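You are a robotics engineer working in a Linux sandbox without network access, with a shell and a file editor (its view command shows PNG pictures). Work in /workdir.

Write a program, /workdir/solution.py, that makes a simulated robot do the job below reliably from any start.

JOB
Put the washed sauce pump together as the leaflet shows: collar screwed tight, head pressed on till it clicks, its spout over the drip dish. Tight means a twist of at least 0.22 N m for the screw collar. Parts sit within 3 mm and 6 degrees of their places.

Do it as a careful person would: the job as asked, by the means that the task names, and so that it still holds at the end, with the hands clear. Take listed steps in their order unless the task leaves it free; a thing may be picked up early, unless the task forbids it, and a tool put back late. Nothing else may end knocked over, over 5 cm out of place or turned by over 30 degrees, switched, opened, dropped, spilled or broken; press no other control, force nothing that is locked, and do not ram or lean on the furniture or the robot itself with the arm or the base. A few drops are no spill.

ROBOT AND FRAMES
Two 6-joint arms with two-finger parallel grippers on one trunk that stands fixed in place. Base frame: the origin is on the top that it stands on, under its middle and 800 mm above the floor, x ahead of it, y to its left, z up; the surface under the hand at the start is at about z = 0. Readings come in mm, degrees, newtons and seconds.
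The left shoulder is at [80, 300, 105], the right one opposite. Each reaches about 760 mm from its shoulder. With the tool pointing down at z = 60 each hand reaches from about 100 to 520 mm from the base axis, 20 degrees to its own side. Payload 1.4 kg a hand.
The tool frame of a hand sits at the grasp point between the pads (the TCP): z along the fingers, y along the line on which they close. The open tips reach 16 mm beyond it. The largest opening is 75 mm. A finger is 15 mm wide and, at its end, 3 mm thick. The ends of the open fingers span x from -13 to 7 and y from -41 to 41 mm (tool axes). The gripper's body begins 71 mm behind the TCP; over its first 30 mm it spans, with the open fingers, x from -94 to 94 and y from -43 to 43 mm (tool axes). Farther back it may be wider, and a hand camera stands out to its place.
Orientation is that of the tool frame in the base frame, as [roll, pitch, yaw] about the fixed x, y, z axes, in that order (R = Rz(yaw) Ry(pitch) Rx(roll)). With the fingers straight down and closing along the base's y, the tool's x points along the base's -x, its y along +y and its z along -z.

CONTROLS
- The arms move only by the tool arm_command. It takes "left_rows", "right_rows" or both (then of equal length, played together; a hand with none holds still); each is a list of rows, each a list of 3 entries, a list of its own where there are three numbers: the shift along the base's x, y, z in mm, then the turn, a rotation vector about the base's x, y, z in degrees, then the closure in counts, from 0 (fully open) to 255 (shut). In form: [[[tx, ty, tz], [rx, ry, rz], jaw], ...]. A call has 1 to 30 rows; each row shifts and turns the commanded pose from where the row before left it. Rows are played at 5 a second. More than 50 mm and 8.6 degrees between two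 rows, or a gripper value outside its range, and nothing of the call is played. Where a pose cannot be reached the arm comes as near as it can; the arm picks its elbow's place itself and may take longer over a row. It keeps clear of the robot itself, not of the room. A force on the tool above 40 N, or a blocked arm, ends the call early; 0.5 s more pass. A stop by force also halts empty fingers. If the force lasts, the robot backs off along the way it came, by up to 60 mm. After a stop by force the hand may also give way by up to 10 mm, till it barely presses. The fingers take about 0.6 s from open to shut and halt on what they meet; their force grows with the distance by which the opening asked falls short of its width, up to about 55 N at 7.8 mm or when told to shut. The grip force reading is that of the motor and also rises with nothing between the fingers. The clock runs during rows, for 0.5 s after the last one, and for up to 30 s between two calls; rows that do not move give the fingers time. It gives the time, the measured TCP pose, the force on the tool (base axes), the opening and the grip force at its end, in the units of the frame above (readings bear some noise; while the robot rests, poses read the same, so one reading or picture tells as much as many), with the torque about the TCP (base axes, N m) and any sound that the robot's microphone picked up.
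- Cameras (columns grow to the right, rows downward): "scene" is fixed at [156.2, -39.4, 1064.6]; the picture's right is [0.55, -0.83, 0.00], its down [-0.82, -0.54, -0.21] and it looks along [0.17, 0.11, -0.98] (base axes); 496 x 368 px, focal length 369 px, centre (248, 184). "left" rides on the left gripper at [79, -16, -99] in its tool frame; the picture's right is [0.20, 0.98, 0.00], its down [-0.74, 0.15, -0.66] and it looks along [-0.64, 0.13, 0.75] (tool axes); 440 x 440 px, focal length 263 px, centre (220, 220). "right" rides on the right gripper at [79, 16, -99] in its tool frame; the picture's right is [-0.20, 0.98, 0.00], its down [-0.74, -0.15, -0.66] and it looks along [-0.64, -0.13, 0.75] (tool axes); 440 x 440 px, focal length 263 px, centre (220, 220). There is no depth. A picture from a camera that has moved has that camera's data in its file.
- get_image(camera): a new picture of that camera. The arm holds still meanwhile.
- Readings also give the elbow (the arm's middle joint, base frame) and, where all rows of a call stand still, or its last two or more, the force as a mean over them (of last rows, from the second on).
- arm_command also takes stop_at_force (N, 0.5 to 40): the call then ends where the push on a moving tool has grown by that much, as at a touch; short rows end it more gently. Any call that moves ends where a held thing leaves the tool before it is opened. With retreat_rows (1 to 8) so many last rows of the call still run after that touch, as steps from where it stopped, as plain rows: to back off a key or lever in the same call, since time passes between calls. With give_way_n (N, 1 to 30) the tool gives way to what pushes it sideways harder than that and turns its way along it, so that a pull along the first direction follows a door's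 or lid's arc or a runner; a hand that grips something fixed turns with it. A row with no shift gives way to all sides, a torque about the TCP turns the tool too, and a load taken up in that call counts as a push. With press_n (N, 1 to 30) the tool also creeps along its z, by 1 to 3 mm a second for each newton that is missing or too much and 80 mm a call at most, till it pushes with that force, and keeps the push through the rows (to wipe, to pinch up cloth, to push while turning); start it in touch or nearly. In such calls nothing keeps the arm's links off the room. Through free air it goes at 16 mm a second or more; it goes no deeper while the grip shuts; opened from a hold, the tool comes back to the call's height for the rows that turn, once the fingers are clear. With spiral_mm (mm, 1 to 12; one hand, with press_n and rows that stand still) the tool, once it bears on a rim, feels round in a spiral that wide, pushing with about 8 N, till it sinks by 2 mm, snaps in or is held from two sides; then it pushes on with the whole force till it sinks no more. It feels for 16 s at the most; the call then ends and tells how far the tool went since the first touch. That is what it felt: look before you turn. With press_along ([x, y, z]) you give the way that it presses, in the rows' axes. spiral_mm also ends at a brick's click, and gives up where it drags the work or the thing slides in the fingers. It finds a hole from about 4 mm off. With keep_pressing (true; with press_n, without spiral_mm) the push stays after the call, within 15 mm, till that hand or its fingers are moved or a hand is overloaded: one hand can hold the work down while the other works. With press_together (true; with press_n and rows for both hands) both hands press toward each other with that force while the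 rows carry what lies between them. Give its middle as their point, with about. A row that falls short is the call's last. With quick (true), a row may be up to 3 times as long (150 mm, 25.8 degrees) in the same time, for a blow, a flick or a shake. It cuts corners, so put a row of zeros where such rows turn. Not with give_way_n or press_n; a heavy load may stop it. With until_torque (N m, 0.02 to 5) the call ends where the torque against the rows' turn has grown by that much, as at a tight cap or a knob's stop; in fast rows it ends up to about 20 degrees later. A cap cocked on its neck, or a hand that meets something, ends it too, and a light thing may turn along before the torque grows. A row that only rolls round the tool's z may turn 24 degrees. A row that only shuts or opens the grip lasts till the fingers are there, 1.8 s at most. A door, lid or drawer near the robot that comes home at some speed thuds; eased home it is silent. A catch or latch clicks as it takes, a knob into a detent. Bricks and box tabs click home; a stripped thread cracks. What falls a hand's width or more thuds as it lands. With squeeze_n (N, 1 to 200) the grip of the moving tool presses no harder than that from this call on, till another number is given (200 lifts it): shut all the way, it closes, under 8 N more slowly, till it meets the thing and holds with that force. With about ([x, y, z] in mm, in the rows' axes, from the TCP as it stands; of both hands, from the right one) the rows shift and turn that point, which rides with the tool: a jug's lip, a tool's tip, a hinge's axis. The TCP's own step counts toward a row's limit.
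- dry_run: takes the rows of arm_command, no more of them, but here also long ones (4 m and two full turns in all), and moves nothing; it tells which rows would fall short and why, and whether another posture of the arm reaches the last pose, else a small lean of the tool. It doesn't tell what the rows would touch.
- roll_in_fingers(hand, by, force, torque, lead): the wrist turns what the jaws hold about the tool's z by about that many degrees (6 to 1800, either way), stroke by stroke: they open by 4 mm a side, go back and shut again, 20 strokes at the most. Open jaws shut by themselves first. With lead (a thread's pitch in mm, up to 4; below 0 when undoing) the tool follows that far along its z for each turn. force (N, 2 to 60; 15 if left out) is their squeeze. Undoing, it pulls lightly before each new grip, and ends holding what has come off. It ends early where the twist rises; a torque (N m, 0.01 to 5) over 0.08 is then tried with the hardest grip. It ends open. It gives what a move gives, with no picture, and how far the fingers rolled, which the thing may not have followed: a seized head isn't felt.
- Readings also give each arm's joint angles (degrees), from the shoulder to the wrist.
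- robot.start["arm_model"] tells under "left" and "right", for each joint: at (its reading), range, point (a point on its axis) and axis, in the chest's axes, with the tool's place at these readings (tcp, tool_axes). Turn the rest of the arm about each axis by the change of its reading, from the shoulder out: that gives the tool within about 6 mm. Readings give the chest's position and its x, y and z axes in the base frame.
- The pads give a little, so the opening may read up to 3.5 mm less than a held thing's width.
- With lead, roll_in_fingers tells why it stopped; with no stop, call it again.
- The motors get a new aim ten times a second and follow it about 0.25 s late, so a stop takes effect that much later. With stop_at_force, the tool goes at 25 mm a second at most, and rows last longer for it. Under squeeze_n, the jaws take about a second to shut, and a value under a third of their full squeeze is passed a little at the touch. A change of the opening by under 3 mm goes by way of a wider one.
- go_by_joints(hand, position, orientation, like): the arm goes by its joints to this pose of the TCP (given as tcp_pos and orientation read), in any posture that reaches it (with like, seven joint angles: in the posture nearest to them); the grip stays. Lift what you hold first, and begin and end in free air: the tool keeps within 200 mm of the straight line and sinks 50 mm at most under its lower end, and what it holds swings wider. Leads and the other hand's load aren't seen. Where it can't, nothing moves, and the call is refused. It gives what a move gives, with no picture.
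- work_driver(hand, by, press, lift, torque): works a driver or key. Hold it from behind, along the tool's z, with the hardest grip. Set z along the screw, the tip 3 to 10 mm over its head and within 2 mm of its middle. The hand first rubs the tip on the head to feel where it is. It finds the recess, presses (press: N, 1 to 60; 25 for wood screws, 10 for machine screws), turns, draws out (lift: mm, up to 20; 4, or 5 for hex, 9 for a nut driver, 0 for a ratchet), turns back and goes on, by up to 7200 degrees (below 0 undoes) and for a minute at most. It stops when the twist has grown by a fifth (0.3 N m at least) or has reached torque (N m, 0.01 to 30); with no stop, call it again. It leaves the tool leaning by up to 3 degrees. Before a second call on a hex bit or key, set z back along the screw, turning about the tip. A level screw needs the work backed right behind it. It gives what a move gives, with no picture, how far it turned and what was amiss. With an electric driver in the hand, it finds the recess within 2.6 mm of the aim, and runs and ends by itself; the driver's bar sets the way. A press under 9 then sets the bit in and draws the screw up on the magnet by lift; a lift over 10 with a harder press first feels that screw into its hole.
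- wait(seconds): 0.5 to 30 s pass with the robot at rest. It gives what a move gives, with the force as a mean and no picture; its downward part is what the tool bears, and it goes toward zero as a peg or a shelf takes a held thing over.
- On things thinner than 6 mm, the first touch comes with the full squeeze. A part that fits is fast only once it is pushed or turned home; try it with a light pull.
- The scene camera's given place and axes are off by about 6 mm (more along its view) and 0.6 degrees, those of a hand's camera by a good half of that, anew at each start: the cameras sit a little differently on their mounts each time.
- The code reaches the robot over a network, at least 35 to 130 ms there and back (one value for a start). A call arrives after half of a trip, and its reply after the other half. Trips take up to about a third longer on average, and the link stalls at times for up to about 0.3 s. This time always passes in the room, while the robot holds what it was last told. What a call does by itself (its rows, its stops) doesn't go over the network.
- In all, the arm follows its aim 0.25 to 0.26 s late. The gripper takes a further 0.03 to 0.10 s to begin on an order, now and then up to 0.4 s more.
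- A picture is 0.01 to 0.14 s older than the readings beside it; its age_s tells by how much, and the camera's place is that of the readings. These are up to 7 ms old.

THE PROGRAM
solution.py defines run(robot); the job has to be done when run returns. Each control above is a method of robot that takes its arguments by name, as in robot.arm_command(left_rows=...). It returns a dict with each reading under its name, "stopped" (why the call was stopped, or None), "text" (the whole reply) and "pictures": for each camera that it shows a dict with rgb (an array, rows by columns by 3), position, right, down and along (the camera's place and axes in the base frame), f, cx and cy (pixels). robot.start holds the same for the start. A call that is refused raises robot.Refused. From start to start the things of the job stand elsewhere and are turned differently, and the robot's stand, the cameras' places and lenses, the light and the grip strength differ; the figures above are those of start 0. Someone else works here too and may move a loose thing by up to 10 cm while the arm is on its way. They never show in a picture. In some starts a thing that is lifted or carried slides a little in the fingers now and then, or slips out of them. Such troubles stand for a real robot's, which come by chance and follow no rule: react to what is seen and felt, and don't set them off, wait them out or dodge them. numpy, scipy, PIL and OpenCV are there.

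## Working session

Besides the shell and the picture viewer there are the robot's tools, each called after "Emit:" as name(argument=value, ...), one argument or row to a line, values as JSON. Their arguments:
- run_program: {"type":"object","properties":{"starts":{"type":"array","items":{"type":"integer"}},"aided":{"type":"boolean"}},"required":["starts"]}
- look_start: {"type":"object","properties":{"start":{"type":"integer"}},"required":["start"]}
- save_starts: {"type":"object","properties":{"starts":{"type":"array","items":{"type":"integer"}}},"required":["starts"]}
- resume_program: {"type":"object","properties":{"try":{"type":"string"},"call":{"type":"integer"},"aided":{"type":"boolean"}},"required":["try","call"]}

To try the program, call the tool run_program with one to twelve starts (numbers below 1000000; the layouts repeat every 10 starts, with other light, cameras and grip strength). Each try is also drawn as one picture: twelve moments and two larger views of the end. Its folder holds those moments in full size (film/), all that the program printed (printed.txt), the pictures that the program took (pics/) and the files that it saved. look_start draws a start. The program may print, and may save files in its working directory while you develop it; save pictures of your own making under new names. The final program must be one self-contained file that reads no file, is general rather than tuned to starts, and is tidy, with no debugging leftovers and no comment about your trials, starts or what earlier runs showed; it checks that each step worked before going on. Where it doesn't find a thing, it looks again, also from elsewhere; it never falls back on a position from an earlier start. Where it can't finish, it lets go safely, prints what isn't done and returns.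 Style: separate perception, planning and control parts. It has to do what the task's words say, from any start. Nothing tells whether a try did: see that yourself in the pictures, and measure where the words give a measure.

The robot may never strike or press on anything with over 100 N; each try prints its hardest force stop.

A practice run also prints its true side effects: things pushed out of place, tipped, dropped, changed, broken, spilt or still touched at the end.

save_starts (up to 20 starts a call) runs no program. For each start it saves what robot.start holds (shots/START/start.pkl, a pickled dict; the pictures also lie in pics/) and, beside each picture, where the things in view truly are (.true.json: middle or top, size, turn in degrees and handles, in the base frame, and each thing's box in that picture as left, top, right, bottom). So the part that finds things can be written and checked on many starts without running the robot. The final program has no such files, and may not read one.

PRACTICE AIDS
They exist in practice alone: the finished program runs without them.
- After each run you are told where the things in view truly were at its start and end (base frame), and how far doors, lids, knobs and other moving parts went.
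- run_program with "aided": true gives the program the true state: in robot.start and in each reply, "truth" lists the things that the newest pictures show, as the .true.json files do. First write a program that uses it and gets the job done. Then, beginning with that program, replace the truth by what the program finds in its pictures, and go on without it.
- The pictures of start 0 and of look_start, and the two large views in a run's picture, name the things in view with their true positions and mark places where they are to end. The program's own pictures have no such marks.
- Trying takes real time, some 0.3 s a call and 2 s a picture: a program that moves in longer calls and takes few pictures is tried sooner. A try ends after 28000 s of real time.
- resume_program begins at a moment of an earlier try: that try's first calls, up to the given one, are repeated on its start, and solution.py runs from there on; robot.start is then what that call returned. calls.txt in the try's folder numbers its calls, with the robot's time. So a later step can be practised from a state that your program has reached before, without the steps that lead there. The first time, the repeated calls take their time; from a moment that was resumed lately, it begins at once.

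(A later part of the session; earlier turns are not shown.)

```bash
cd /workdir/dev; cat src/40_belief.py src/70_control.py
```

```text
# =====================================================================================
# Perception: one Kalman filter for the arms' errors, the cameras and the things
# =====================================================================================

OFFSET, SAG, WANDER, BASE, TIP = (slice(6 * i, 6 * i + 6) for i in range(5))
WANDER_SIZE = rad([0.15, 0.12, 0.12, 0.15, 0.15, 0.15])
ARM_USUAL = np.r_[np.zeros(6), rad([0, 0.05, 0.08, 0.22, 0.75, 0]), np.zeros(9), rad([0, -0.7, 0]), 0, 0, -1, 0, 0, 0]
ARM_DOUBT = np.r_[rad([1.3, 1.1, 1.2, 2.5, 2.0, 3.0]), rad([0.01, 0.05, 0.1, 0.25, 0.4, 0.3]), WANDER_SIZE,
                  [2.0] * 3, rad([0.25, 0.35, 0.2]), [0.7] * 3, rad([0.2] * 3)]


class Belief:
    """A tree of frames with their joint uncertainty. A hand's frame is its true tool pose."""

    def __init__(self, joints, scene_camera):
        self.joints, self.gaps = dict(joints), dict.fromkeys(HANDS, FULL_OPENING)
        self.value, self.slot, self.parent, self.P = {}, {}, {}, np.zeros((0, 0))
        for hand in HANDS:
            self.put(hand, ARM_USUAL.copy(), np.diag(ARM_DOUBT ** 2))
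            self.put(hand + " camera", MOUNT[hand], spread(2.7, 0.3), hand)
        self.put("scene camera", scene_camera, spread((6, 6, 10), 0.65))

    def put(self, name, value, covariance, parent=None):
        """Sets a frame anew, relative to its parent."""
        if name not in self.slot:
            self.slot[name] = slice(len(self.P), len(self.P) + len(covariance))
            self.P = np.pad(self.P, (0, len(covariance)))
        slot = self.slot[name]
        self.P[slot], self.P[:, slot] = 0, 0
        self.P[slot, slot] = covariance
        self.value[name], self.parent[name] = value, parent

    def drop(self, name):
        self.value.pop(name, None)

    def things(self):
        return [name for name in SHAPES if name in self.value and self.root(name) in self.value]

    def root(self, name):
        """The hand that carries a frame, else the thing that it rests on in the end."""
        return name if self.parent[name] is None else self.root(self.parent[name])

    def tool(self, hand, q):
        """The true tool pose at these readings, and how it depends on the arm's errors."""
        errors = self.value[hand]
        load = gravity_torques(*chain(hand, q))
        points, axes, tool = chain(hand, q + errors[OFFSET] + errors[SAG] * load + errors[WANDER])
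        by_joint = np.vstack([np.cross(axes, tool.p - points).T, axes.T])
        J = np.hstack([by_joint, by_joint * load, by_joint, carry_twist(tool.p - ARM_BASE[hand]),
                       np.kron(np.eye(2), tool.R)])
        return tool.nudged(J[:, BASE] @ errors[BASE] + J[:, TIP] @ errors[TIP]), J

    def frame(self, name):
        """A frame's pose, and its twist for a change of the state."""
        if name is None:
            return Pose(), np.zeros((6, len(self.P)))
        above, J = self.frame(self.parent[name])
        if name in HANDS:
            pose, J[:, self.slot[name]] = self.tool(name, self.joints[name])
            return pose, J
        pose = above @ self.value[name]
        J = carry_twist(pose.p - above.p) @ J
        J[:, self.slot[name]] += np.kron(np.eye(2), above.R)
        return pose, J

    def pose(self, name):
        return self.frame(name)[0]

    def relative(self, name, other):
        """Both poses, and the twist of the first against the second for a change of the state."""
        (pose, J), (base, J_base) = self.frame(name), self.frame(other)
        return pose, base, J - carry_twist(pose.p - base.p) @ J_base

    def doubt(self, name, other, point=(0, 0, 0)):
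        """The covariance of a point of one frame against another frame."""
        pose, _, J = self.relative(name, other)
        J = carry_twist(pose.R @ point) @ J
        return J @ self.P @ J.T

    def readings_for(self, hand, tool):
        """The joint readings at which the tool truly has this pose."""
        q = inverse(hand, tool)[0]
        for _ in range(4):
            q = inverse(hand, forward(hand, q).nudged(tool.twist_from(self.tool(hand, q)[0])))[0]
        return q

    def learn(self, J, information, pull):
        PJ = self.P @ J.T
        gain = PJ @ np.linalg.inv(np.eye(len(J)) + information @ J @ PJ)
        change = gain @ pull
        self.P -= gain @ information @ PJ.T
        self.P = (self.P + self.P.T) / 2
        for name, value in self.value.items():
            step = change[self.slot[name]]
            self.value[name] = value.nudged(step) if isinstance(value, Pose) else value + step

    def measure(self, J, errors, deviations):
        weights = 1 / np.asarray(deviations, float) ** 2
        self.learn(np.atleast_2d(J), np.diag(weights), weights * errors)

    def loosen(self, name, covariance, point=(0, 0, 0)):
        """Allows for a thing having moved about one of its points."""
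        A = carry_twist(-self.value[name].R @ point)
        self.P[self.slot[name], self.slot[name]] += A @ covariance @ A.T

    def attach(self, name, parent):
        """From now on the frame moves with that parent."""
        pose, above, J = self.relative(name, parent)
        F = np.eye(len(self.P))
        F[self.slot[name]] = np.kron(np.eye(2), above.R.T) @ J
        self.P = F @ self.P @ F.T
        self.value[name], self.parent[name] = above.inv() @ pose, parent

    def clasp(self, name, hand, point, squared):
        """The pads have centred a point of the thing between them, and laid the `squared` axes of it parallel."""
        self.attach(name, hand)
        self.loosen(name, spread((0.6, 3, 0.4), (3, 1, 3) if squared else 1), point)
        held, J = self.value[name], np.zeros((6, len(self.P)))
        J[:, self.slot[name]] = carry_twist(held.R @ point)
        self.measure(J[1], -held(point)[1], [0.35])
        for axis in squared:
            direction = self.value[name].R[:, axis]
            self.measure(np.cross(direction, (0, 1, 0)) @ J[3:], -direction[1], [rad(0.7)])

    def wander_slots(self, hand):
        return np.arange(len(self.P))[self.slot[hand]][WANDER]

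    def arm_moved(self, hand, q):
        """New readings: the part of the joints' error that wanders fades with the way gone."""
        way = np.abs(q - self.joints[hand])
        kept = np.exp(-way.max() / rad(60) - np.minimum(way / rad(6), 0.25))
        slots = self.wander_slots(hand)
        self.value[hand][WANDER] *= kept
        self.P[slots] *= kept[:, None]
        self.P[:, slots] *= kept
        self.P[slots, slots] += (1 - kept ** 2) * WANDER_SIZE ** 2
        self.joints[hand] = q

    def read(self, joints, gaps):
        for hand in HANDS:
            self.arm_moved(hand, joints[hand])
        self.gaps = dict(gaps)

    def blockers(self, camera, but=None):
        """All that can hide something from a camera, each with a margin for its doubt."""
        found = [(SHAPES[name], self.pose(name), -0.4) for name in self.things() if name != but]
        found.append((RISER, Pose(self.pose("board").p), -4.0))
        for hand in HANDS:
            margin = 1.0 if hand == camera else 3.0 if self.parent.get(but) == hand else 5.0
            found.append((gripper_shape(round(self.gaps[hand])), self.pose(hand), margin))
            if hand != camera:
                found += [(LINK_SHAPE, pose, 0.0) for pose in link_poses(hand, self.joints[hand])]
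        return found

    def see_fingers(self, picture):
        hand = picture.camera
        tool, camera, J = self.relative(hand, hand + " camera")
        held = [(SHAPES[name], self.pose(name), 1.5) for name in self.things() if self.root(name) == hand]
        outline = Outline(picture, camera, finger_outline(self.gaps[hand]), tool, held)
        if len(outline) > 20:
            match = fit_outlines([outline], J @ self.P @ J.T)
            if match.support > 0.6:
                self.learn(J, match.information / 2, match.pull / 2)

    def see_board_roughly(self, picture):
        """Updates loosely from a picture of the board's blue alone. Gives the number of edge points that fit."""
        pose, camera, J = self.relative("board", picture.camera + " camera")
        outline = Outline(picture, camera, BOARD_PLATE, pose, self.blockers(picture.camera, "board"))
        if len(outline) < 40:
            return 0
        match = fit_outlines([outline], J @ self.P @ J.T, 1.5)
        if match.support < 0.3 or match.pinned < 6:
            return 0
        self.learn(J, match.information / 20, match.pull / 20)
        return match.support * match.count

    def matches(self, picture, names, *doubts):
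        """How the things, moved as one with the first, fit the picture under each of the state's covariances.

        Gives nothing if too little of them is in view.
        """
        pose, camera, J = self.relative(names[0], picture.camera + " camera")
        shown = [name for name in names if picture.inside(camera.local(self.pose(name)(SHAPES[name].middle)), -150)]
        outlines = [Outline(picture, camera, SHAPES[name], self.pose(name), self.blockers(picture.camera, name), pose.p)
                    for name in shown]
        if sum(map(len, outlines)) < 12:
            return []
        choices = [[outline for outline in outlines if len(outline)]]
        if names[0] in CLOSE_UPS and norm(pose.p - camera.p) < 200:
            blockers = self.blockers(picture.camera, names[0])
            choices = [[Outline(picture, camera, shape, pose, blockers)] for shape in CLOSE_UPS[names[0]]]
        return [max((fit_outlines(outlines, J @ P @ J.T) for outlines in choices), key=lambda match: match.support)
                for P in doubts]

    def follow(self, picture, name, upset):
        """Takes it that a thing has been upset, with all that rests on it, if the picture clearly speaks for that.

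        Where the stand seems to have moved, the camera's arm may as well be further off than thought.
        """
        upset_belief = copy.deepcopy(self)
        upset_belief.loosen(name, *upset)
        if name == "stand" and picture.camera in HANDS:
            slots = self.wander_slots(picture.camera)
            upset_belief.P[slots, slots] += (2.5 * WANDER_SIZE) ** 2
        names = [name] + [thing for thing in self.things() if thing != name and self.root(thing) == name]
        with suppress(ValueError):
            match, rival = self.matches(picture, names, self.P, upset_belief.P)
            if rival.surpasses(max(match.support + 0.1, 0.6)) and rival.pinned > 2.5:
                self.P = upset_belief.P
                self.learn(self.relative(name, picture.camera + " camera")[2], rival.information / 4, rival.pull / 4)

    def see(self, picture, name):
        """Updates from how a thing lies in the picture, near where it is thought to be.

        Gives the match, False if the thing is not there, and None if too little of it is in view to tell.
        """
        for match in self.matches(picture, [name], self.P):
            if not match.surpasses(0.5):
                return False
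            if match.pinned > 2.5:
                self.learn(self.relative(name, picture.camera + " camera")[2], match.information, match.pull)
                return match
        return None

    def see_upset(self, picture, name, upset):
        """The same for a thing that does not show where it was, and may have been upset by so much."""
        self.follow(picture, name, upset)
        return self.see(picture, name)

    def see_stem(self, picture):
        """Updates from the two sides of the seated piston's stem, faint as they are."""
        for match in self.matches(picture, ["piston"], self.P):
            if match.surpasses(0.38):
                self.learn(self.relative("piston", picture.camera + " camera")[2], match.information, match.pull)

    def look(self, picture, upsets=None):
        """Updates from a picture, the big things first. `upsets` tells how some of them may have been moved."""
        for name, upset in (upsets or {}).items():
            self.follow(picture, name, upset)
        return {name: self.see(picture, name) for name in sorted(self.things(), key=lambda name: -SHAPES[name].extent)}


LINK_SHAPE = Shape().drum(48, -30, 280)


def link_poses(hand, q):
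    """Frames along the upper arm and the forearm."""
    points = chain(hand, q)[0]
    return [Pose(a, swing(UP, unit(b - a))) for a, b in ((points[1], points[2]), (points[2], points[4]))]


# =====================================================================================
# Control: rows for the arms
# =====================================================================================

STICTION = rad([0.33, 0.5, -0.55, 0.5, 0.35, 0.33])
SETTLING = np.outer([0.8, -0.65, 0.5, -0.4, 0.3, -0.2, 0.1, 0], rad([0.7, 1, -1, 1, 1, 1]))
STIFFNESS = np.array([80.0, 80, 80, 10, 10, 10])


class Stopped(Trouble):
    """The robot ended a move early."""


def eased(count):
    """Shares of the way for about `count` rows that start and end gently."""
    steps = np.r_[0.5, np.ones(max(int(np.ceil(count - 1.2)), 0)), 0.5, 0.2]
    return np.cumsum(steps) / steps.sum()


def trembling(postures):
    """The postures with a small tremor, which keeps the joints from sticking."""
    postures = np.vstack([postures, postures[-1], postures[-1], postures[-1]])
    sizes = 0.7 * (-1.0) ** np.arange(len(postures))
    sizes[-2:] *= (0.8, 0)
    return postures + np.outer(sizes, STICTION)


class Arms:
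    """Moves the arms and keeps the belief's readings up to date."""

    def __init__(self, robot, belief):
        self.robot, self.belief, self.reply = robot, belief, robot.start
        self.aim, self.opening = copy.deepcopy(belief.joints), dict.fromkeys(HANDS, FULL_OPENING)
        self.last_moved, self.sounds = HANDS[0], ""

    def command(self, hand, rows, **options):
        """Sends one call. Gives the reason if it ends early."""
        try:
            reply = self.robot.arm_command(**{hand + "_rows": rows}, **options)
        except self.robot.Refused as refusal:
            return str(refusal)
        self.reply, self.last_moved = reply, hand
        self.sounds += str(reply.get("heard") or "")
        self.belief.read({hand: read_joints(reply, hand) for hand in HANDS},
                         {hand: reply[hand + "_finger_gap"] for hand in HANDS})
        return reply["stopped"] or next((reply[key] for key in reply if "out of reach" in key), None)

    def shoot(self, camera):
        data = self.robot.get_image(camera=camera)["pictures"][camera]
        return Shot(camera, data, dict(self.belief.joints), dict(self.belief.gaps))

    def play(self, hand, postures, openings=None, **options):
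        """Sends the postures as rows. Raises Stopped if the robot ends them early."""
        poses = forward(hand, np.vstack([self.aim[hand], postures]))
        openings = np.broadcast_to(self.opening[hand] if openings is None else openings, len(postures))
        steps = [poses[i + 1].twist_from(poses[i]) for i in range(len(postures))]
        if any(norm(step[:3]) > 49.5 or norm(step[3:]) > rad(8.55) for step in steps):
            raise NoWay(f"the {hand} arm cannot move that way")
        rows = [[step[:3].tolist(), np.degrees(step[3:]).tolist(), round(255 * (1 - opening / FULL_OPENING))]
                for step, opening in zip(steps, openings)]
        self.opening[hand] = float(openings[-1])
        for first in range(0, len(rows), 30):
            reason = self.command(hand, rows[first:first + 30], **options)
            if reason:
                self.rest(hand)
                raise Stopped(reason)
        self.aim[hand] = np.array(postures[-1])

    def rest(self, hand):
        """Takes the posture that the arm has come to as the one that it was told."""
        self.aim[hand] = self.belief.joints[hand].copy()

    def settle(self, hand, postures, share=1.0):
        """Plays the postures and ends with a fading shake, which frees the joints.

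        So much of what they are then still off is taken as lasting, and made up for from then on.
        """
        self.play(hand, np.vstack([postures, postures[-1] + SETTLING]))
        self.aim[hand] += share * (self.belief.joints[hand] - self.aim[hand])

    def travel(self, hand, goal, opening=None, floor=TRAVEL_Z):
        """Goes to the readings `goal` by a free way."""
        postures = [self.aim[hand]]
        for q in Room(self.belief, hand).route(goal, max(self.belief.gaps[hand], opening or 0), floor):
            poses = forward(hand, np.linspace(postures[-1], q, 11))
            steps = np.array([poses[i + 1].twist_from(poses[i]) for i in range(10)])
            count = 10 * max(norm(steps[:, :3], axis=1).max() / 36, norm(steps[:, 3:], axis=1).max() / rad(8),
                             np.abs(q - postures[-1]).max() / rad(80))
            postures += list(postures[-1] + np.outer(eased(count), q - postures[-1]))
        self.play(hand, np.array(postures[1:] + [goal]), opening)

    def line(self, hand, tool, step):
        """Postures along the straight way to a true tool pose."""
        start = forward(hand, self.aim[hand])
        twist = forward(hand, self.belief.readings_for(hand, tool)).twist_from(start)
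        shares = eased(max(norm(twist[:3]) / step, norm(twist[3:]) / rad(min(step, 6))))
        postures, margins = inverse(hand, Pose(start.p + np.outer(shares, twist[:3]),
                                               exp(np.outer(shares, twist[3:])) @ start.R))
        if margins.min() < rad(-2):
            raise NoWay(f"the {hand} hand cannot reach there")
        return postures

    def steer(self, hand, tool, share=1.0):
        """Goes straight to a pose in free air, as exactly as may be."""
        self.settle(hand, self.line(hand, tool, 10.0), share)

    def creep(self, hand, tool, step=2.5):
        """Goes slowly and straight, near things or in touch with them."""
        self.play(hand, trembling(self.line(hand, tool, step)))

    def correct(self, hand, tool):
        """Creeps on by most of what the tool is still off a pose; the rest of that is chance."""
        self.creep(hand, self.told(hand).moved(0.65 * (tool.p - self.belief.pose(hand).p)))

    def turn(self, hand, postures, torque):
        """Plays postures that turn something. Tells whether it came to resist with that torque (N m)."""
        try:
            self.play(hand, postures, until_torque=torque)
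        except Stopped as stop:
            if "torque" not in str(stop):
                raise
            return True
        return False

    def exerted(self, hand, point):
        """The force (N) of the hand as measured, and its torque (N m) about a point."""
        force, torque = (-np.array(self.reply[f"{hand}_wrist_{what}"]) for what in ("force", "torque"))
        return force, torque + np.cross(self.belief.pose(hand).p - point, force) / 1000

    def ease(self, hand, goal):
        """Takes the aim gently to other joint angles, while the hand holds on to something fixed."""
        start = self.aim[hand]
        step = forward(hand, goal).twist_from(forward(hand, start))
        shares = eased(max(norm(step[:3]) / 12, norm(step[3:]) / rad(3), 3))
        self.play(hand, np.vstack([trembling(start + np.outer(shares, goal - start)), goal, goal]))

    def bear(self, hand, point, force, torque=(0, 0, 0)):
        """Pushes and twists at a point of something fixed: the soft joints are aimed on by what is still missing.

        Across the wanted directions, where much of the reading is friction, only half of that is made up for.
        """
        force, torque = ((missing + unit(wanted) * (unit(wanted) @ missing)) / 2 for wanted, missing in
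                         zip(np.array([force, torque]), np.subtract((force, torque), self.exerted(hand, point))))
        points, axes, tool = chain(hand, self.belief.joints[hand])
        levers = np.cross(axes, tool(self.belief.pose(hand).local(point)) - points) / 1000
        self.ease(hand, self.aim[hand] + (levers @ force + axes @ torque) / STIFFNESS)

    def relax(self, hand):
        """Stops pushing and twisting."""
        self.ease(hand, self.belief.joints[hand])

    def told(self, hand):
        """The true tool pose that the arm is aiming at."""
        return self.belief.tool(hand, self.aim[hand])[0]

    def jaws(self, hand, *openings):
        self.play(hand, np.tile(self.aim[hand], (len(openings), 1)), np.clip(openings, 0, FULL_OPENING))

    def let_go(self, hand):
        """Opens the fingers gently and draws them straight back, from wherever that lets them go."""
        self.jaws(hand, *(self.belief.gaps[hand] + np.array([-1, 3, 7, 12, 24, 24])))
        self.rest(hand)
        self.steer(hand, backed(self.belief.pose(hand), BACK_OFF))

    def park(self, hand, floor=TRAVEL_Z):
        if np.abs(self.aim[hand] - PARKED[hand]).max() > rad(3):
            self.travel(hand, PARKED[hand], floor=floor)

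    def rise(self, hand):
        """Leaves the start pose upward, before anything is known of what lies around."""
        tool = forward(hand, self.aim[hand])
        high = inverse(hand, Pose(tool.p + 90 * UP, tool.R @ spin(1, rad(-20))))[0]
        self.play(hand, np.vstack([a + np.outer(eased(9), b - a)
                                   for a, b in ((self.aim[hand], high), (high, PARKED[hand]))]))
```

```bash
cd /workdir/dev; cat src/50_find.py; cat fake.py; cat lib.py; cat wrap.py; nproc; free -g
```

```text
# =====================================================================================
# Perception: finding things whose place is not known
# =====================================================================================

TILE = 60.0
ROUND_PARTS = ("barrel", "ball", "spring", "piston", "collar")


def find_board(belief, shot):
    """Puts the board, the largest blue thing in the scene camera's picture, into the belief."""
    picture, camera = shot.board_picture(), belief.pose("scene camera")
    count, labels, stats, _ = cv2.connectedComponentsWithStats((picture.rgb[..., 0] > 120).astype(np.uint8))
    if count < 2 or stats[1:, cv2.CC_STAT_AREA].max() < 1000:
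        return False
    pixels = np.argwhere(labels == 1 + stats[1:, cv2.CC_STAT_AREA].argmax())[:, ::-1]
    rays = np.c_[(pixels - picture.centre) / picture.f, np.ones(len(pixels))] @ camera.R.T
    points = camera.p + rays * (BOARD_Z - camera.p[2]) / rays[:, 2:]
    (x, y), _, turn = cv2.minAreaRect(points[:, :2].astype(np.float32))
    belief.put("board", standing(x, y, CLOTH_Z, wrap(rad(turn), np.pi / 2) - np.pi / 2),
               spread((12, 12, 0.3), (0.05, 0.05, 5)))
    return belief.see_board_roughly(picture) > 0


@dataclass(frozen=True)
class Sought:
    """How a thing is searched for: the look of some points on it, the grid's step, and its turns about z.

    It rates at `least` where it is, and lower where it is not.
    """
    look: str
    marks: np.ndarray
    least: float
    step: float
    turns: np.ndarray = (0.0,)


def marks_on(radius, *heights):
    return np.vstack([radius * spin(2, rad(np.arange(0, 360, 60)))[:, :, 0] + z * UP for z in heights])


def turns(step, whole):
    return rad(np.arange(0, whole, step))


SOUGHT = {
    "stand": Sought("red", np.array([(x, -14.5, z) for x in (-30, 0, 30) for z in (47, 75)]), 0.55, 6, turns(7.5, 360)),
    "lid": Sought("plain", marks_on(40, LID_PLATE + 0.5), 0.85, 5, turns(7.5, 180)),
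    "head": Sought("red", marks_on(10, 27), 0.75, 4, turns(15, 360)),
    "dish": Sought("plain", marks_on(18, 12), 0.9, 4, turns(10, 180)),
    "collar": Sought("dark", marks_on(17, 12), 0.7, 3),
    "barrel": Sought("white", marks_on(14.2, 30, 60, 88.5), 0.75, 3),
    "spring": Sought("glinting", marks_on(9.8, 12, 25, 38), 0.55, 2.5),
    "piston": Sought("dark", marks_on(8, 13.6), 0.65, 2.5),
    "ball": Sought("glinting", marks_on(1, 7), 0.52, 2),
}


class View:
    """A picture from a known camera pose, in which the robot and the things already found are masked.

    If it is to show one of those things, only what lies before that is masked.
    """

    def __init__(self, picture, belief, of=None):
        self.picture, self.camera = picture, belief.pose(picture.camera + " camera")
        self.blockers, self.riser = belief.blockers(picture.camera, of), Pose(belief.pose("board").p)
        far = norm(belief.pose(of)(SHAPES[of].middle) - self.camera.p) + 15 if of else np.inf
        free = np.ones(picture.rgb.shape[:2], np.float32)
        for shape, pose, _ in self.blockers:
            for solid in shape.solids[1:None if of else 2] if shape in (SHAPES["board"], RISER) else shape.solids:
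                local = self.camera.local(pose(solid.cloud))
                if (local[:, 2] > 5).sum() > 2 and norm(local, axis=1).min() < far:
                    corners = picture.project(local[local[:, 2] > 5]).round().astype(np.int32)
                    cv2.fillConvexPoly(free, cv2.convexHull(corners), 0)
        self.free = packed(cv2.erode(free, np.ones((7, 7), np.uint8)))
        self.layers = {}

    def layer(self, blur, look):
        """The smeared edges, the mask, and the likeness to a look where that is not masked."""
        if (blur, look) not in self.layers:
            free = self.free[..., None] / PACKING
            edges = cv2.GaussianBlur(self.picture.crests[..., :2] * free, (0, 0), blur) * (2.4 * blur / PACKING)
            edges /= np.maximum(norm(edges, axis=-1, keepdims=True), 1)
            self.layers[blur, look] = packed(np.dstack([edges, free, free * self.picture.likeness(look)[..., None]]))
        return self.layers[blur, look]

    def worth(self, points):
        """How well the view shows what lies about the points."""
        local = self.camera.local(points)
        shown = sample(self.free, self.picture.project(local)[None])[0] * (local[:, 2] > 40)
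        shown *= ~RISER.hides(self.riser.local(points), self.riser.local(self.camera.p), -4)
        return shown.mean() * min(1.0, (self.picture.f / norm(local, axis=1).mean()) ** 1.5)

    def evidence(self, name, pose, shifts):
        """For each shift of the thing: the share of its edges in view, that of them that shows, and the same
        for its marks."""
        shape, sought, picture = SHAPES[name], SOUGHT[name], self.picture
        eye, shifts = pose.local(self.camera.p), (shifts @ self.camera.R).astype(np.float32)
        points, tangents = shape.outline(eye)[:2]
        chosen = np.flatnonzero(~shape.hides(points, eye, -0.4))
        chosen = chosen[np.linspace(0, len(chosen) - 1, 48).astype(int)]
        local = self.camera.local(pose(points[chosen]))
        normals = doubled(picture.normals(local, tangents[chosen] @ pose.R.T @ self.camera.R)).astype(np.float32)
        layer = self.layer(1.5 if sought.step * picture.f < 3 * local[:, 2].mean() else 2.5, sought.look)
        values = sample(layer, picture.project(local[:, None].astype(np.float32) + shifts))
        marks = sought.marks[(shape.distance(sought.marks) < -2) | ~shape.hides(sought.marks, eye, -0.4)]
        marked = np.zeros((2, len(shifts)))
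        if len(marks):
            marked = sample(layer, picture.project(self.camera.local(pose(marks))[:, None] + shifts)).mean(0).T[2:]
        return np.array([values[..., 2].mean(0), np.einsum("nkc,nc->k", values[..., :2], normals) / 48, *marked])


def resting_height(board, points, reach):
    """About how high a thing rests whose underside reaches so far around each point."""
    beyond = np.abs(board.local(points)[..., :2]).max(-1) - BOARD_SIZE / 2
    return np.interp(beyond, (0, reach), (BOARD_Z, CLOTH_Z)) * (points[..., 0] > board.p[0] + RISER_EDGE - 5)


def rate(views, name, pose, shifts):
    """How much the views speak for the thing being at `pose`, moved by each of the shifts."""
    around = pose(SHAPES[name].middle) + shifts[::max(1, len(shifts) // 16)]
    worths = np.array([view.worth(around) for view in views])
    total = np.zeros((4, len(shifts)))
    for i in np.argsort(-worths)[:7]:
        if worths[i] > 0.02:
            nearness = min(1.0, (views[i].picture.f / norm(views[i].camera.p - pose.p)) ** 1.5)
            total += nearness * views[i].evidence(name, pose, shifts)
    return total[1] / (total[0] + 0.5) + 0.4 * total[3] / (total[2] + 0.3)


def shows(view, name, pose):
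    """Whether one view shows the thing within a few mm of `pose`; None if too little of that place is in view."""
    edges_seen, edges, marks_seen, marks = view.evidence(name, pose, np.mgrid[-4:5:2, -4:5:2, :1].reshape(3, -1).T)
    if edges_seen.max() < 0.3:
        return None
    return bool((edges / (edges_seen + 0.05) + 0.4 * marks / (marks_seen + 0.05)).max() > SOUGHT[name].least)


def wrong_way_up(belief, picture):
    """Whether the collar shows its wide mouth where its small hole should be, or the other way round."""
    pose, camera = belief.pose("collar"), belief.pose(picture.camera + " camera")
    facing = unit(pose.local(camera.p) - SHAPES["collar"].middle)[2]
    rings = [Outline(picture, camera, Shape().ring(radius, COLLAR_TOP * (facing > 0)), pose,
                     belief.blockers(picture.camera, "collar")) for radius in (COLLAR_HOLE, COLLAR_MOUTH)]
    if abs(facing) < 0.2 or min(map(len, rings)) < 9:
        return False
    hole, mouth = (fit_outlines([ring], spread(1.5, 1)).support for ring in rings)
    return (mouth - hole) * np.sign(facing) > 0.3


def work_area(belief, step, around=None, front=-260):
    """A grid over the table within the arms' reach, or over as much of it as lies `around` a point."""
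    board = belief.pose("board")
    x, y = np.meshgrid(np.arange(front + step / 2, 220, step), np.arange(-340 + step / 2, 255, step))
    points = board.p + np.c_[x.ravel(), y.ravel(), np.zeros(x.size)]
    points[:, 2] = resting_height(board, points, 1) + 6
    points = points[points[:, 0] + step / 2 > 80]
    if around is None:
        return points
    distances = norm((points - around)[:, :2], axis=1)
    return points[distances < distances.min() + 115 + step / 2]


def propose(views, board, name, attitudes, tiles, count):
    """The likeliest poses of the thing on a grid over the tiles, as (rating, pose)."""
    step, found = SOUGHT[name].step, []
    ticks = np.arange(-TILE / 2, TILE / 2, step)
    grid = np.stack(np.meshgrid(ticks, ticks, [0.0]), -1).reshape(-1, 3)
    for tile in tiles:
        spots = tile + grid
        spots[:, 2] = resting_height(board, spots, 0.6 * np.ptp(SHAPES[name].cloud[:, 0]) / 2)
        for attitude in attitudes:
            ratings = rate(views, name, attitude.moved(spots.mean(0)), spots - spots.mean(0))
            found.append((ratings.max(), attitude.moved(spots[ratings.argmax()])))
    chosen = []
    for rating, pose in sorted(found, key=lambda entry: -entry[0]):
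        if len(chosen) < count and all(norm(pose.p - other.p) > 2 * step or norm(pose.R - other.R) > 0.5
                                       for _, other in chosen):
            chosen.append((rating, pose))
    return chosen


def resting_doubt(board, name, pose, leaning):
    """How a thing may be turned and raised, about its middle: more so where it lies across the board's edge."""
    beyond = np.abs(board.local(pose(SHAPES[name].cloud))[:, :2]).max(-1) - BOARD_SIZE / 2
    height, tilt = (2.5, 5) if leaning or beyond.min() < 1 and beyond.max() > -1 else (0.5, 0.6)
    if name in ("stand", "head") or pose.p[2] < CLOTH_Z - 10:
        height, tilt = max(height, 1.5), max(tilt, 2.5)
    doubt = spread((3, 3, height), (tilt, tilt, 5))
    if name in ROUND_PARTS:
        across = np.eye(6)
        across[3:, 3:] -= np.outer(pose.axis, pose.axis)
        doubt = across @ doubt @ across.T
    return doubt


@dataclass
class Find:
    rating: float = 0.0
    pose: Pose = None
    leaning: bool = False


def refine(views, board, name, pose, leaning=False):
    """Lays the thing on the edges of all views at once. Unusual attitudes are rated a little lower."""
    shape = SHAPES[name]
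    if name == "head" and norm((pose.p - board(HEAD_PEG))[:2]) < 9 and pose.axis[2] > 0.9 and not leaning:
        pose = Pose(board(HEAD_PEG), pose.R)
    best = sorted(views, key=lambda view: -view.worth(pose(shape.cloud)))[:8]
    for share in (1, 0.3):
        outlines = [Outline(view.picture, view.camera, shape, pose, view.blockers) for view in best]
        outlines = [outline for outline in outlines if len(outline) > 8]
        if outlines:
            A = carry_twist(-pose.R @ shape.middle)
            doubt = share * A @ resting_doubt(board, name, pose, leaning) @ A.T
            pose = pose.nudged(fit_outlines(outlines, doubt, 1.3).twist)
    rating = rate(views, name, pose, np.zeros((1, 3)))[0]
    return Find(rating - 0.04 * leaning - 0.02 * (pose.axis[2] < 0.7), pose, leaning)


def lean(views, name, pose):
    """Tries ever smaller tilts and shifts, as for a thing that rests on something else."""
    random, middle, best = np.random.default_rng(0), Pose(SHAPES[name].middle), (-np.inf, pose)
    for size in (1, 0.6, 0.35, 0.2):
        centre = best[1] @ middle
        shifts = np.vstack([0 * UP, size * random.normal(4 * UP * (size == 1), 7, (250, 3))])
        for turn in np.vstack([0 * UP, random.normal(0, rad(14) * size, (40, 3))]):
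            turned = Pose(centre.p, exp(turn) @ centre.R) @ middle.inv()
            ratings = rate(views, name, turned, shifts)
            best = max(best, (ratings.max(), turned.moved(shifts[ratings.argmax()])), key=lambda entry: entry[0])
    return best[1]


def locate(views, board, name, tiles, dropped):
    """How the thing lies best on these tiles: upright if the views clearly show that, else in any attitude."""
    def candidates(attitude, angles, count):
        attitudes = [Pose(R=spin(2, angle)) @ attitude for angle in angles]
        return [refine(views, board, name, pose) for _, pose in propose(views, board, name, attitudes, tiles, count)]

    found = candidates(Pose(), SOUGHT[name].turns, 4)
    if name not in ("stand", "ball") and (dropped or max(find.rating for find in found) < SOUGHT[name].least + 0.17):
        for attitude in FALLEN.get(name, []):
            found += candidates(attitude, SOUGHT[name].turns if attitude.axis[2] < -0.9 else turns(12, 360), 3)
        found.sort(key=lambda find: -find.rating)
        found += [refine(views, board, name, lean(views, name, find.pose), True) for find in found[:4]]
    return max(found, key=lambda find: find.rating)


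class Survey:
    """Pictures from all round, gone through again and again as more things are found in them."""

    def __init__(self, belief, shots):
        self.belief, self.shots = belief, shots
        self.pictures = [shot.picture() for shot in shots]

    def replay(self, pictures):
        """Gives the pictures one by one, with the belief's arms as they stood for each."""
        now = dict(self.belief.joints), dict(self.belief.gaps)
        for shot, picture in zip(self.shots, pictures):
            self.belief.read(shot.joints, shot.gaps)
            yield picture
        self.belief.read(*now)

    def calibrate(self):
        """Finds the arms' errors roughly from the board's blue, beginning with the fullest views of it."""
        belief = self.belief
        shown = [len(Outline(picture, belief.pose(picture.camera + " camera"), BOARD_PLATE, belief.pose("board"),
                             belief.blockers(picture.camera, "board"))) for picture in self.replay(self.pictures)]
        order = np.argsort(shown)[::-1]
        self.shots, self.pictures = ([items[i] for i in order] for items in (self.shots, self.pictures))
        for picture in self.replay(shot.board_picture() for shot in self.shots):
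            belief.see_board_roughly(picture)
        self.views()

    def views(self):
        """Fits all that is known to the pictures, without counting them as seen yet."""
        doubt, views = self.belief.P.copy(), []
        for picture in self.replay(self.pictures):
            self.belief.look(picture)
            views.append(View(picture, self.belief))
        self.belief.P = doubt
        return views

    def find(self, names, tiles, dropped=False):
        """Puts the things into the belief anew. Gives the names of those that do not show; they stay as they were."""
        belief, missing = self.belief, []
        former = {name: belief.value.pop(name) for name in names if name in belief.value}
        for name in names:
            find = locate(self.views(), belief.pose("board"), name, tiles, dropped)
            if find.rating < SOUGHT[name].least:
                missing.append(name)
                continue
            belief.put(name, find.pose, np.zeros((6, 6)))
            doubt = resting_doubt(belief.pose("board"), name, find.pose, find.leaning)
            belief.loosen(name, 0.15 * doubt, SHAPES[name].middle)
        for picture in self.replay(self.pictures):
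            belief.look(picture)
        belief.value.update({name: former[name] for name in missing if name in former})
        return missing
"""Kinematic stand-in: perfect arms, every look succeeds. Catches crashes and planning dead ends."""
import sys,os
os.environ['OPENBLAS_NUM_THREADS']='1'
s=int(sys.argv[1]);os.makedirs(f'/tmp/fake{s}',exist_ok=True);os.chdir(f'/tmp/fake{s}')
exec(compile(open('/workdir/solution.py').read(),'/workdir/solution.py','exec'))
import glob,json
d=pickle.load(open(f'/workdir/shots/{s}/start.pkl','rb'));T={}
for f in glob.glob(f'/workdir/shots/{s}/pics/*.true.json')+glob.glob(f'/workdir/shots/{(s+10)%20}/pics/*.true.json'):
    for x in json.load(open(f))['things']:T.setdefault(x['name'],x)
T.setdefault('valve ball',dict(name='valve ball',centre=[317,-47,55],size=[14,14,14],yaw=0,tilt=0))
d['truth']=list(T.values())
class Fake:
    Refused=RuntimeError;start=d
    def __init__(s): s.r=dict(d,pictures={},truth=[]);s.c={h:forward(h,read_joints(d,h)) for h in HANDS};s.pics=0
    def get_image(s,camera): s.pics+=1;return dict(pictures={camera:d['pictures'][camera]})
    def arm_command(s,**k):
        s.r=dict(s.r)
        for h in HANDS:
            rows=k.get(h+'_rows',[]);assert len(rows)<=30
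            for t,w,j in rows:
                assert norm(t)<=50 and norm(w)<=8.6 and 0<=j<=255 and isinstance(j,int),(t,w,j)
                s.c[h]=s.c[h].nudged(np.r_[t,rad(w)]);assert inverse(h,s.c[h])[1]>-.06,('limit',np.degrees(inverse(h,s.c[h])[0]));s.r['t']+=.2
                g=75*(1-j/255);B=Dev.job.belief
                for n in PARTS:
                    for gr in PARTS[n].grips+PASSING_GRIPS.get(n,()):
                        if n in B.value and norm(B.pose(n)(gr.point)-B.pose(h)((gr.pad_x,0,gr.bite)))<5 and (n!='dish' or abs(B.pose(n).R[:,int(gr.width<60)]@B.pose(h).R[:,1])>.8): g=max(g,gr.width-1)
                s.r[h+'_finger_gap']=round(g,1)
            s.r[h+'_tcp_pos']=s.c[h].p.tolist();s.r[h+'_orientation']=Rotation.from_matrix(s.c[h].R).as_euler('xyz',degrees=True).tolist()
        s.r['t']+=.6;return s.r
fit_outlines=lambda o,C,t=0:Match(np.zeros(6),np.eye(6)*1e-3,np.zeros(6),.9,10,sum(map(len,o)))
import glob
def _locate(views,board,name,tiles,dropped):
    p=pickle.load(open('/workdir/dev/found_start%d.pkl'%(s%10),'rb'))[name]
    return Find(1,Pose(*p))
locate=_locate;shows=lambda *a:None;Survey.views=lambda S:[];Survey.calibrate=lambda S:0
def find_board(B,shot): B.put('board',Pose(*pickle.load(open('/workdir/dev/found_start%d.pkl'%(s%10),'rb'))['board']),spread(1,1));return True
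_exp=Job.expect_seated
def _check(j,h): j.belief.value[h.name]=Pose(h.seat.p.copy(),h.seat.R);_exp(j,h)
Job.expect_seated=_check
_turn=Arms.turn
def turn(A,*a):
    _turn(A,*a);c=A.belief.value['collar'];c.p[2]=max(18,c.p[2]-3);return c.p[2]==18
Arms.turn=turn
def bear(A,*a): A.sounds+='snap'*(Dev.job.hold is not None)
Arms.bear=bear;Arms.exerted=lambda *a:(np.zeros(3),-UP)
overlay=lambda *a:np.zeros((4,4,3),np.uint8);cv2.imwrite=lambda *a:0
r=Fake();run(r);print(s,'t',round(r.r['t']),'pics',r.pics,'calls',Dev.job.robot.n,'cpu',round(time.process_time()))
import glob,sys,pickle,time,os
os.environ.setdefault('OMP_NUM_THREADS','1');os.environ.setdefault('OPENBLAS_NUM_THREADS','1')
sys.path.insert(0,'/workdir/dev')
for _f in sorted(glob.glob('/workdir/dev/src/[0-9]*.py')): exec(compile(open(_f).read(),_f,'exec'))
exec(compile(open('/workdir/dev/util.py').read(),'/workdir/dev/util.py','exec'))
from mont import mont
np.set_printoptions(precision=2,suppress=True,linewidth=170)


# ---- development wrapper ----
import os, pickle, time, traceback
class Tape:
    def __init__(s, robot):
        s.r, s.start, s.Refused, s.n, s.truth = robot, robot.start, robot.Refused, 0, {}
        s.f = open('tape.pkl', 'wb'); os.makedirs('raw', exist_ok=True); s.t = 0; s.keep('start', {}, robot.start)
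    def keep(s, name, k, o):
        for x in o.get('truth', []): s.truth[x['name']] = x
        s.t = o.get('t', s.t); lean = dict(o, pictures={})
        for c, p in o['pictures'].items():
            cv2.imwrite('raw/%03d_%s.png' % (s.n, c), p['rgb'][..., ::-1]); lean['pictures'][c] = {a: b for a, b in p.items() if a != 'rgb'}
        pickle.dump((name, k, lean), s.f); s.f.flush()
    def __getattr__(s, name):
        def call(**k):
            s.n += 1; o = getattr(s.r, name)(**k); s.keep(name, k, o); return o
        return call
class Dev:
    quiet = False; depth = 0; out = None; job = None; hook = lambda: 0
def say(*a):
    print('%3d %4.0f ' % (Dev.job.robot.n, Dev.job.robot.t) + ' ' * Dev.depth + ' '.join(str(x) for x in a), file=Dev.out, flush=True)
def fmt(v, d=1): return '(' + ' '.join('%.*f' % (d, x) for x in np.ravel(v)) + ')'
def pfmt(p): return fmt(p.p) + fmt(np.degrees(log(swing(UP, p.axis)))[:2]) + '%.0f' % np.degrees(p.yaw)
def brief(x):
    if isinstance(x, Hold): return x.name + ('' if x.seat is None or Dev.job.belief.parent[x.name] not in HANDS else '@' + pfmt(x.offset()))
    if isinstance(x, Grasp): return '%s m%.1f w%.0f b%.0f lean%.0f' % (x.hand, x.merit, x.grip.width, x.grip.bite, np.degrees(np.arctan2(x.tool.R[2, 0], -x.tool.R[2, 2])))
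    if isinstance(x, Pose): return pfmt(x)
    if isinstance(x, Find): return '%.2f %s %s' % (x.rating, x.pose and pfmt(x.pose), 'leaning' * x.leaning)
    if isinstance(x, (float, np.floating)): return '%.2f' % x
    if isinstance(x, (str, int, bool, np.bool_, type(None))): return str(x)
    if isinstance(x, tuple): return '[' + ','.join(brief(y) for y in x) + ']'
    return '.'
def trace(owner, name):
    f = getattr(owner, name) if owner else globals()[name]
    def g(*a, **k):
        say(name, *[brief(x) for x in a[1:]]); Dev.depth += 1; t = time.process_time()
        try: r = f(*a, **k)
        except Exception as e: say('!!', type(e).__name__, e); raise
        finally: Dev.depth -= 1
        if r is not None and brief(r) != '.' or any(isinstance(x, Hold) for x in a): say('->', name, brief(r), *[brief(x) for x in a if isinstance(x, Hold)], '' if owner else '%.1fs' % (time.process_time() - t))
        return r
    setattr(owner, name, g) if owner else globals().__setitem__(name, g)
def instrument():
    for n, f in list(vars(Job).items()):
        if callable(f) and n not in ('__init__', 'look', 'watch', 'run', 'confirm', 'free_hands', 'seated', 'persist', 'expect_seated'): trace(Job, n)
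    Dev.hook()
    for n in ('plan_transfer', 'plan_strokes', 'locate', 'plan_view', 'plan_rest', 'plan_meeting'): trace(None, n)
    shows0, find0 = shows, Survey.find
    def shows1(*a):
        r = shows0(*a); say('shows', a[1], r); return r
    def find(S, *a, **k):
        Dev.quiet = True
        try: return find0(S, *a, **k)
        finally: Dev.quiet = False; truth_state()
    globals()['shows'], Survey.find = shows1, find
    cal0 = Survey.calibrate
    def cal(S): Dev.quiet = True; cal0(S)
    Survey.calibrate = cal
    look0, play0 = Belief.look, Arms.play
    def look(B, pic, upsets=None):
        if B is not Dev.job.belief or Dev.quiet: return look0(B, pic, upsets)
        before = {n: B.value[n] for n in B.things()}; seen = look0(B, pic, upsets); n = Dev.job.robot.n
        mv = {k: B.value[k].twist_from(v) for k, v in before.items()}
        say('look', pic.camera[0], ' '.join(k[:4] + (':%.2f/%d' % (m.support, m.count) if m else ':NO') + ('~' + fmt(np.r_[mv[k][:3], np.degrees(norm(mv[k][3:]))]) if m and (norm(mv[k][:3]) > 1 or norm(mv[k][3:]) > .02) else '') for k, m in seen.items() if m is not None))
        if hasattr(pic, 'rgb'):
            cv2.imwrite('ov/%03d_%s.jpg' % (n, pic.camera), overlay(pic, B, seen), [1, 82])
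            pickle.dump({k: v for k, v in vars(B).items() if k != 'P'} | {'value': {k: (v.p, v.R) if isinstance(v, Pose) else v for k, v in B.value.items()}, 'seen': {k: m and (m.support, m.count) for k, m in seen.items()}}, open('ov/%03d_%s.pkl' % (n, pic.camera), 'wb'))
        return seen
    def play(A, hand, postures, openings=None, **k):
        try: play0(A, hand, postures, openings, **k)
        finally:
            r = A.reply; e = forward(hand, A.belief.joints[hand]).twist_from(forward(hand, postures[-1])); snd = r.get('sound') or r.get('sounds') or r.get('heard') or ''
            say('.', hand[0], len(postures), 'at', fmt(A.belief.pose(hand).p), 'lag', fmt(e[:3]), fmt(np.degrees(e[3:])), 'F', fmt(r[hand + '_wrist_force']), 'T', fmt(r[hand + '_wrist_torque'], 2), 'gap', r[hand + '_finger_gap'], r[hand + '_finger_force'], k or '', r['stopped'] or '', snd, *[w for w in ('click', 'thud', 'crack') if w in r['text']])
    bear0, follow0 = Arms.bear, Belief.follow
    def bear(A, hand, point, *a):
        bear0(A, hand, point, *a); say('bear', *[fmt(x, 2) for x in a], '=>', *[fmt(x, 2) for x in A.exerted(hand, point)])
    def follow(B, pic, name, upset):
        v = B.value[name]; follow0(B, pic, name, upset)
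        if B.value[name] is not v: t = B.value[name].twist_from(v); say('UPSET', name, fmt(t[:3]), fmt(np.degrees(t[3:])))
    Belief.look, Arms.play, Arms.bear, Belief.follow = look, play, bear, follow
def truth_state():
    B = Dev.job.belief
    for x in Dev.job.robot.truth.values():
        n = TN.get(x['name'])
        if n and n in B.things() and 'size' in x:
            c = B.pose(n)((0, -33.5 if n == 'head' else 0, x['size'][2] / 2))
            say('  truth', n, x['centre'], x['yaw'], x['tilt'], 'belief off', fmt(c - x['centre']), 'rel', pfmt(B.value[n]))
        elif n: say('  truth', n, x['centre'], x.get('yaw'), x.get('tilt'))
def save_state(job, name):
    B, A = job.belief, job.arms
    pickle.dump(dict(n=job.robot.n, aim=A.aim, opening=A.opening, last=A.last_moved, belief=vars(B) | {'value': {k: (v.p, v.R) if isinstance(v, Pose) else v for k, v in B.value.items()}}), open('state_%s.pkl' % name, 'wb'))
def load_state(job, path):
    d = pickle.load(open(path, 'rb')); B, A = job.belief, job.arms; vars(B).update(d['belief'])
    B.value = {k: Pose(*v) if isinstance(v, tuple) else v for k, v in B.value.items()}; A.aim, A.opening, A.last_moved = d['aim'], d['opening'], d['last']
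def dev_run(robot):
    os.makedirs('ov', exist_ok=True); Dev.out = open('trace.txt', 'w'); tape = Tape(robot)
    instrument(); init0, fit0 = Job.__init__, Job.fit
    def init(job, r): Dev.job = job; init0(job, r)
    def fit(job, name):
        if job.hold is None and not os.path.exists('state_%s.pkl' % name): save_state(job, name)
        fit0(job, name); truth_state()
    Job.__init__, Job.fit = init, fit
    try: real_run(tape)
    except Exception: say(traceback.format_exc()); print(traceback.format_exc()[-300:])
    truth_state(); say('END cpu', time.process_time(), 'MB', __import__('resource').getrusage(0).ru_maxrss // 1024)
real_run, run = run, dev_run
2
               total        used        free      shared  buff/cache   available
Mem:               3           0           3           0           0           3
Swap:              0           0           0
```

```bash
cd /workdir; ls; ls -d runs/030* tries/030* 2>/dev/null; cat dev/replay.py; cat dev/rb.py
```

```text
dev
pics
runs
shots
solution.py
start0
runs/030_start110
runs/030_start111
runs/030_start112
runs/030_start113
runs/030_start114
runs/030_start115
runs/030_start116
runs/030_start117
runs/030_start118
runs/030_start119
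"""replay.py RUN: runs the try's own program on its tape; saves the belief before each look to /tmp/rep/RUN/n.pkl."""
import sys,os,pickle,cv2,numpy as np,copy
run=sys.argv[1];d='/workdir/runs/'+run;out='/tmp/rep/'+run;os.makedirs(out,exist_ok=True);os.chdir(out)
T=[];f=open(d+'/tape.pkl','rb')
while True:
    try:T.append(pickle.load(f))
    except EOFError:break
def full(n):
    r=dict(T[n][2]);r['pictures']={c:dict(p,rgb=np.ascontiguousarray(cv2.imread(f'{d}/raw/{n:03d}_{c}.png')[...,::-1])) if os.path.exists(f'{d}/raw/{n:03d}_{c}.png') else p for c,p in r['pictures'].items()};return r
class R:
    class Refused(Exception):pass
    def __init__(s):s.n=0;s.start=full(0)
    def __getattr__(s,name):
        def call(**k):
            s.n+=1
            if s.n>=len(T) or T[s.n][0]!=name: print('diverged at',s.n);os._exit(0)
            return full(s.n)
        return call
import types;M=types.ModuleType('sol');sys.modules['sol']=M;exec(open(d+'/solution.py').read(),M.__dict__)
look0=M.Belief.look
def look(B,pic,upsets=None):
    if M.Dev.job and B is M.Dev.job.belief and not M.Dev.quiet:
        pickle.dump((vars(B)|{'value':{k:(v.p,v.R) if isinstance(v,M.Pose) else v for k,v in B.value.items()}},upsets),open('%s/b%03d.pkl'%(out,M.Dev.job.robot.n),'wb'))
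    return look0(B,pic,upsets)
M.Belief.look=look
M.run(R())
from rp import *
def before(run,n):
    d,ups=pickle.load(open(f'/tmp/rep/{run}/b{n:03d}.pkl','rb'));B=Belief(d['joints'],Pose());vars(B).update(d)
    B.value={k:Pose(*v) if isinstance(v,tuple) else v for k,v in B.value.items()};return B,ups
```

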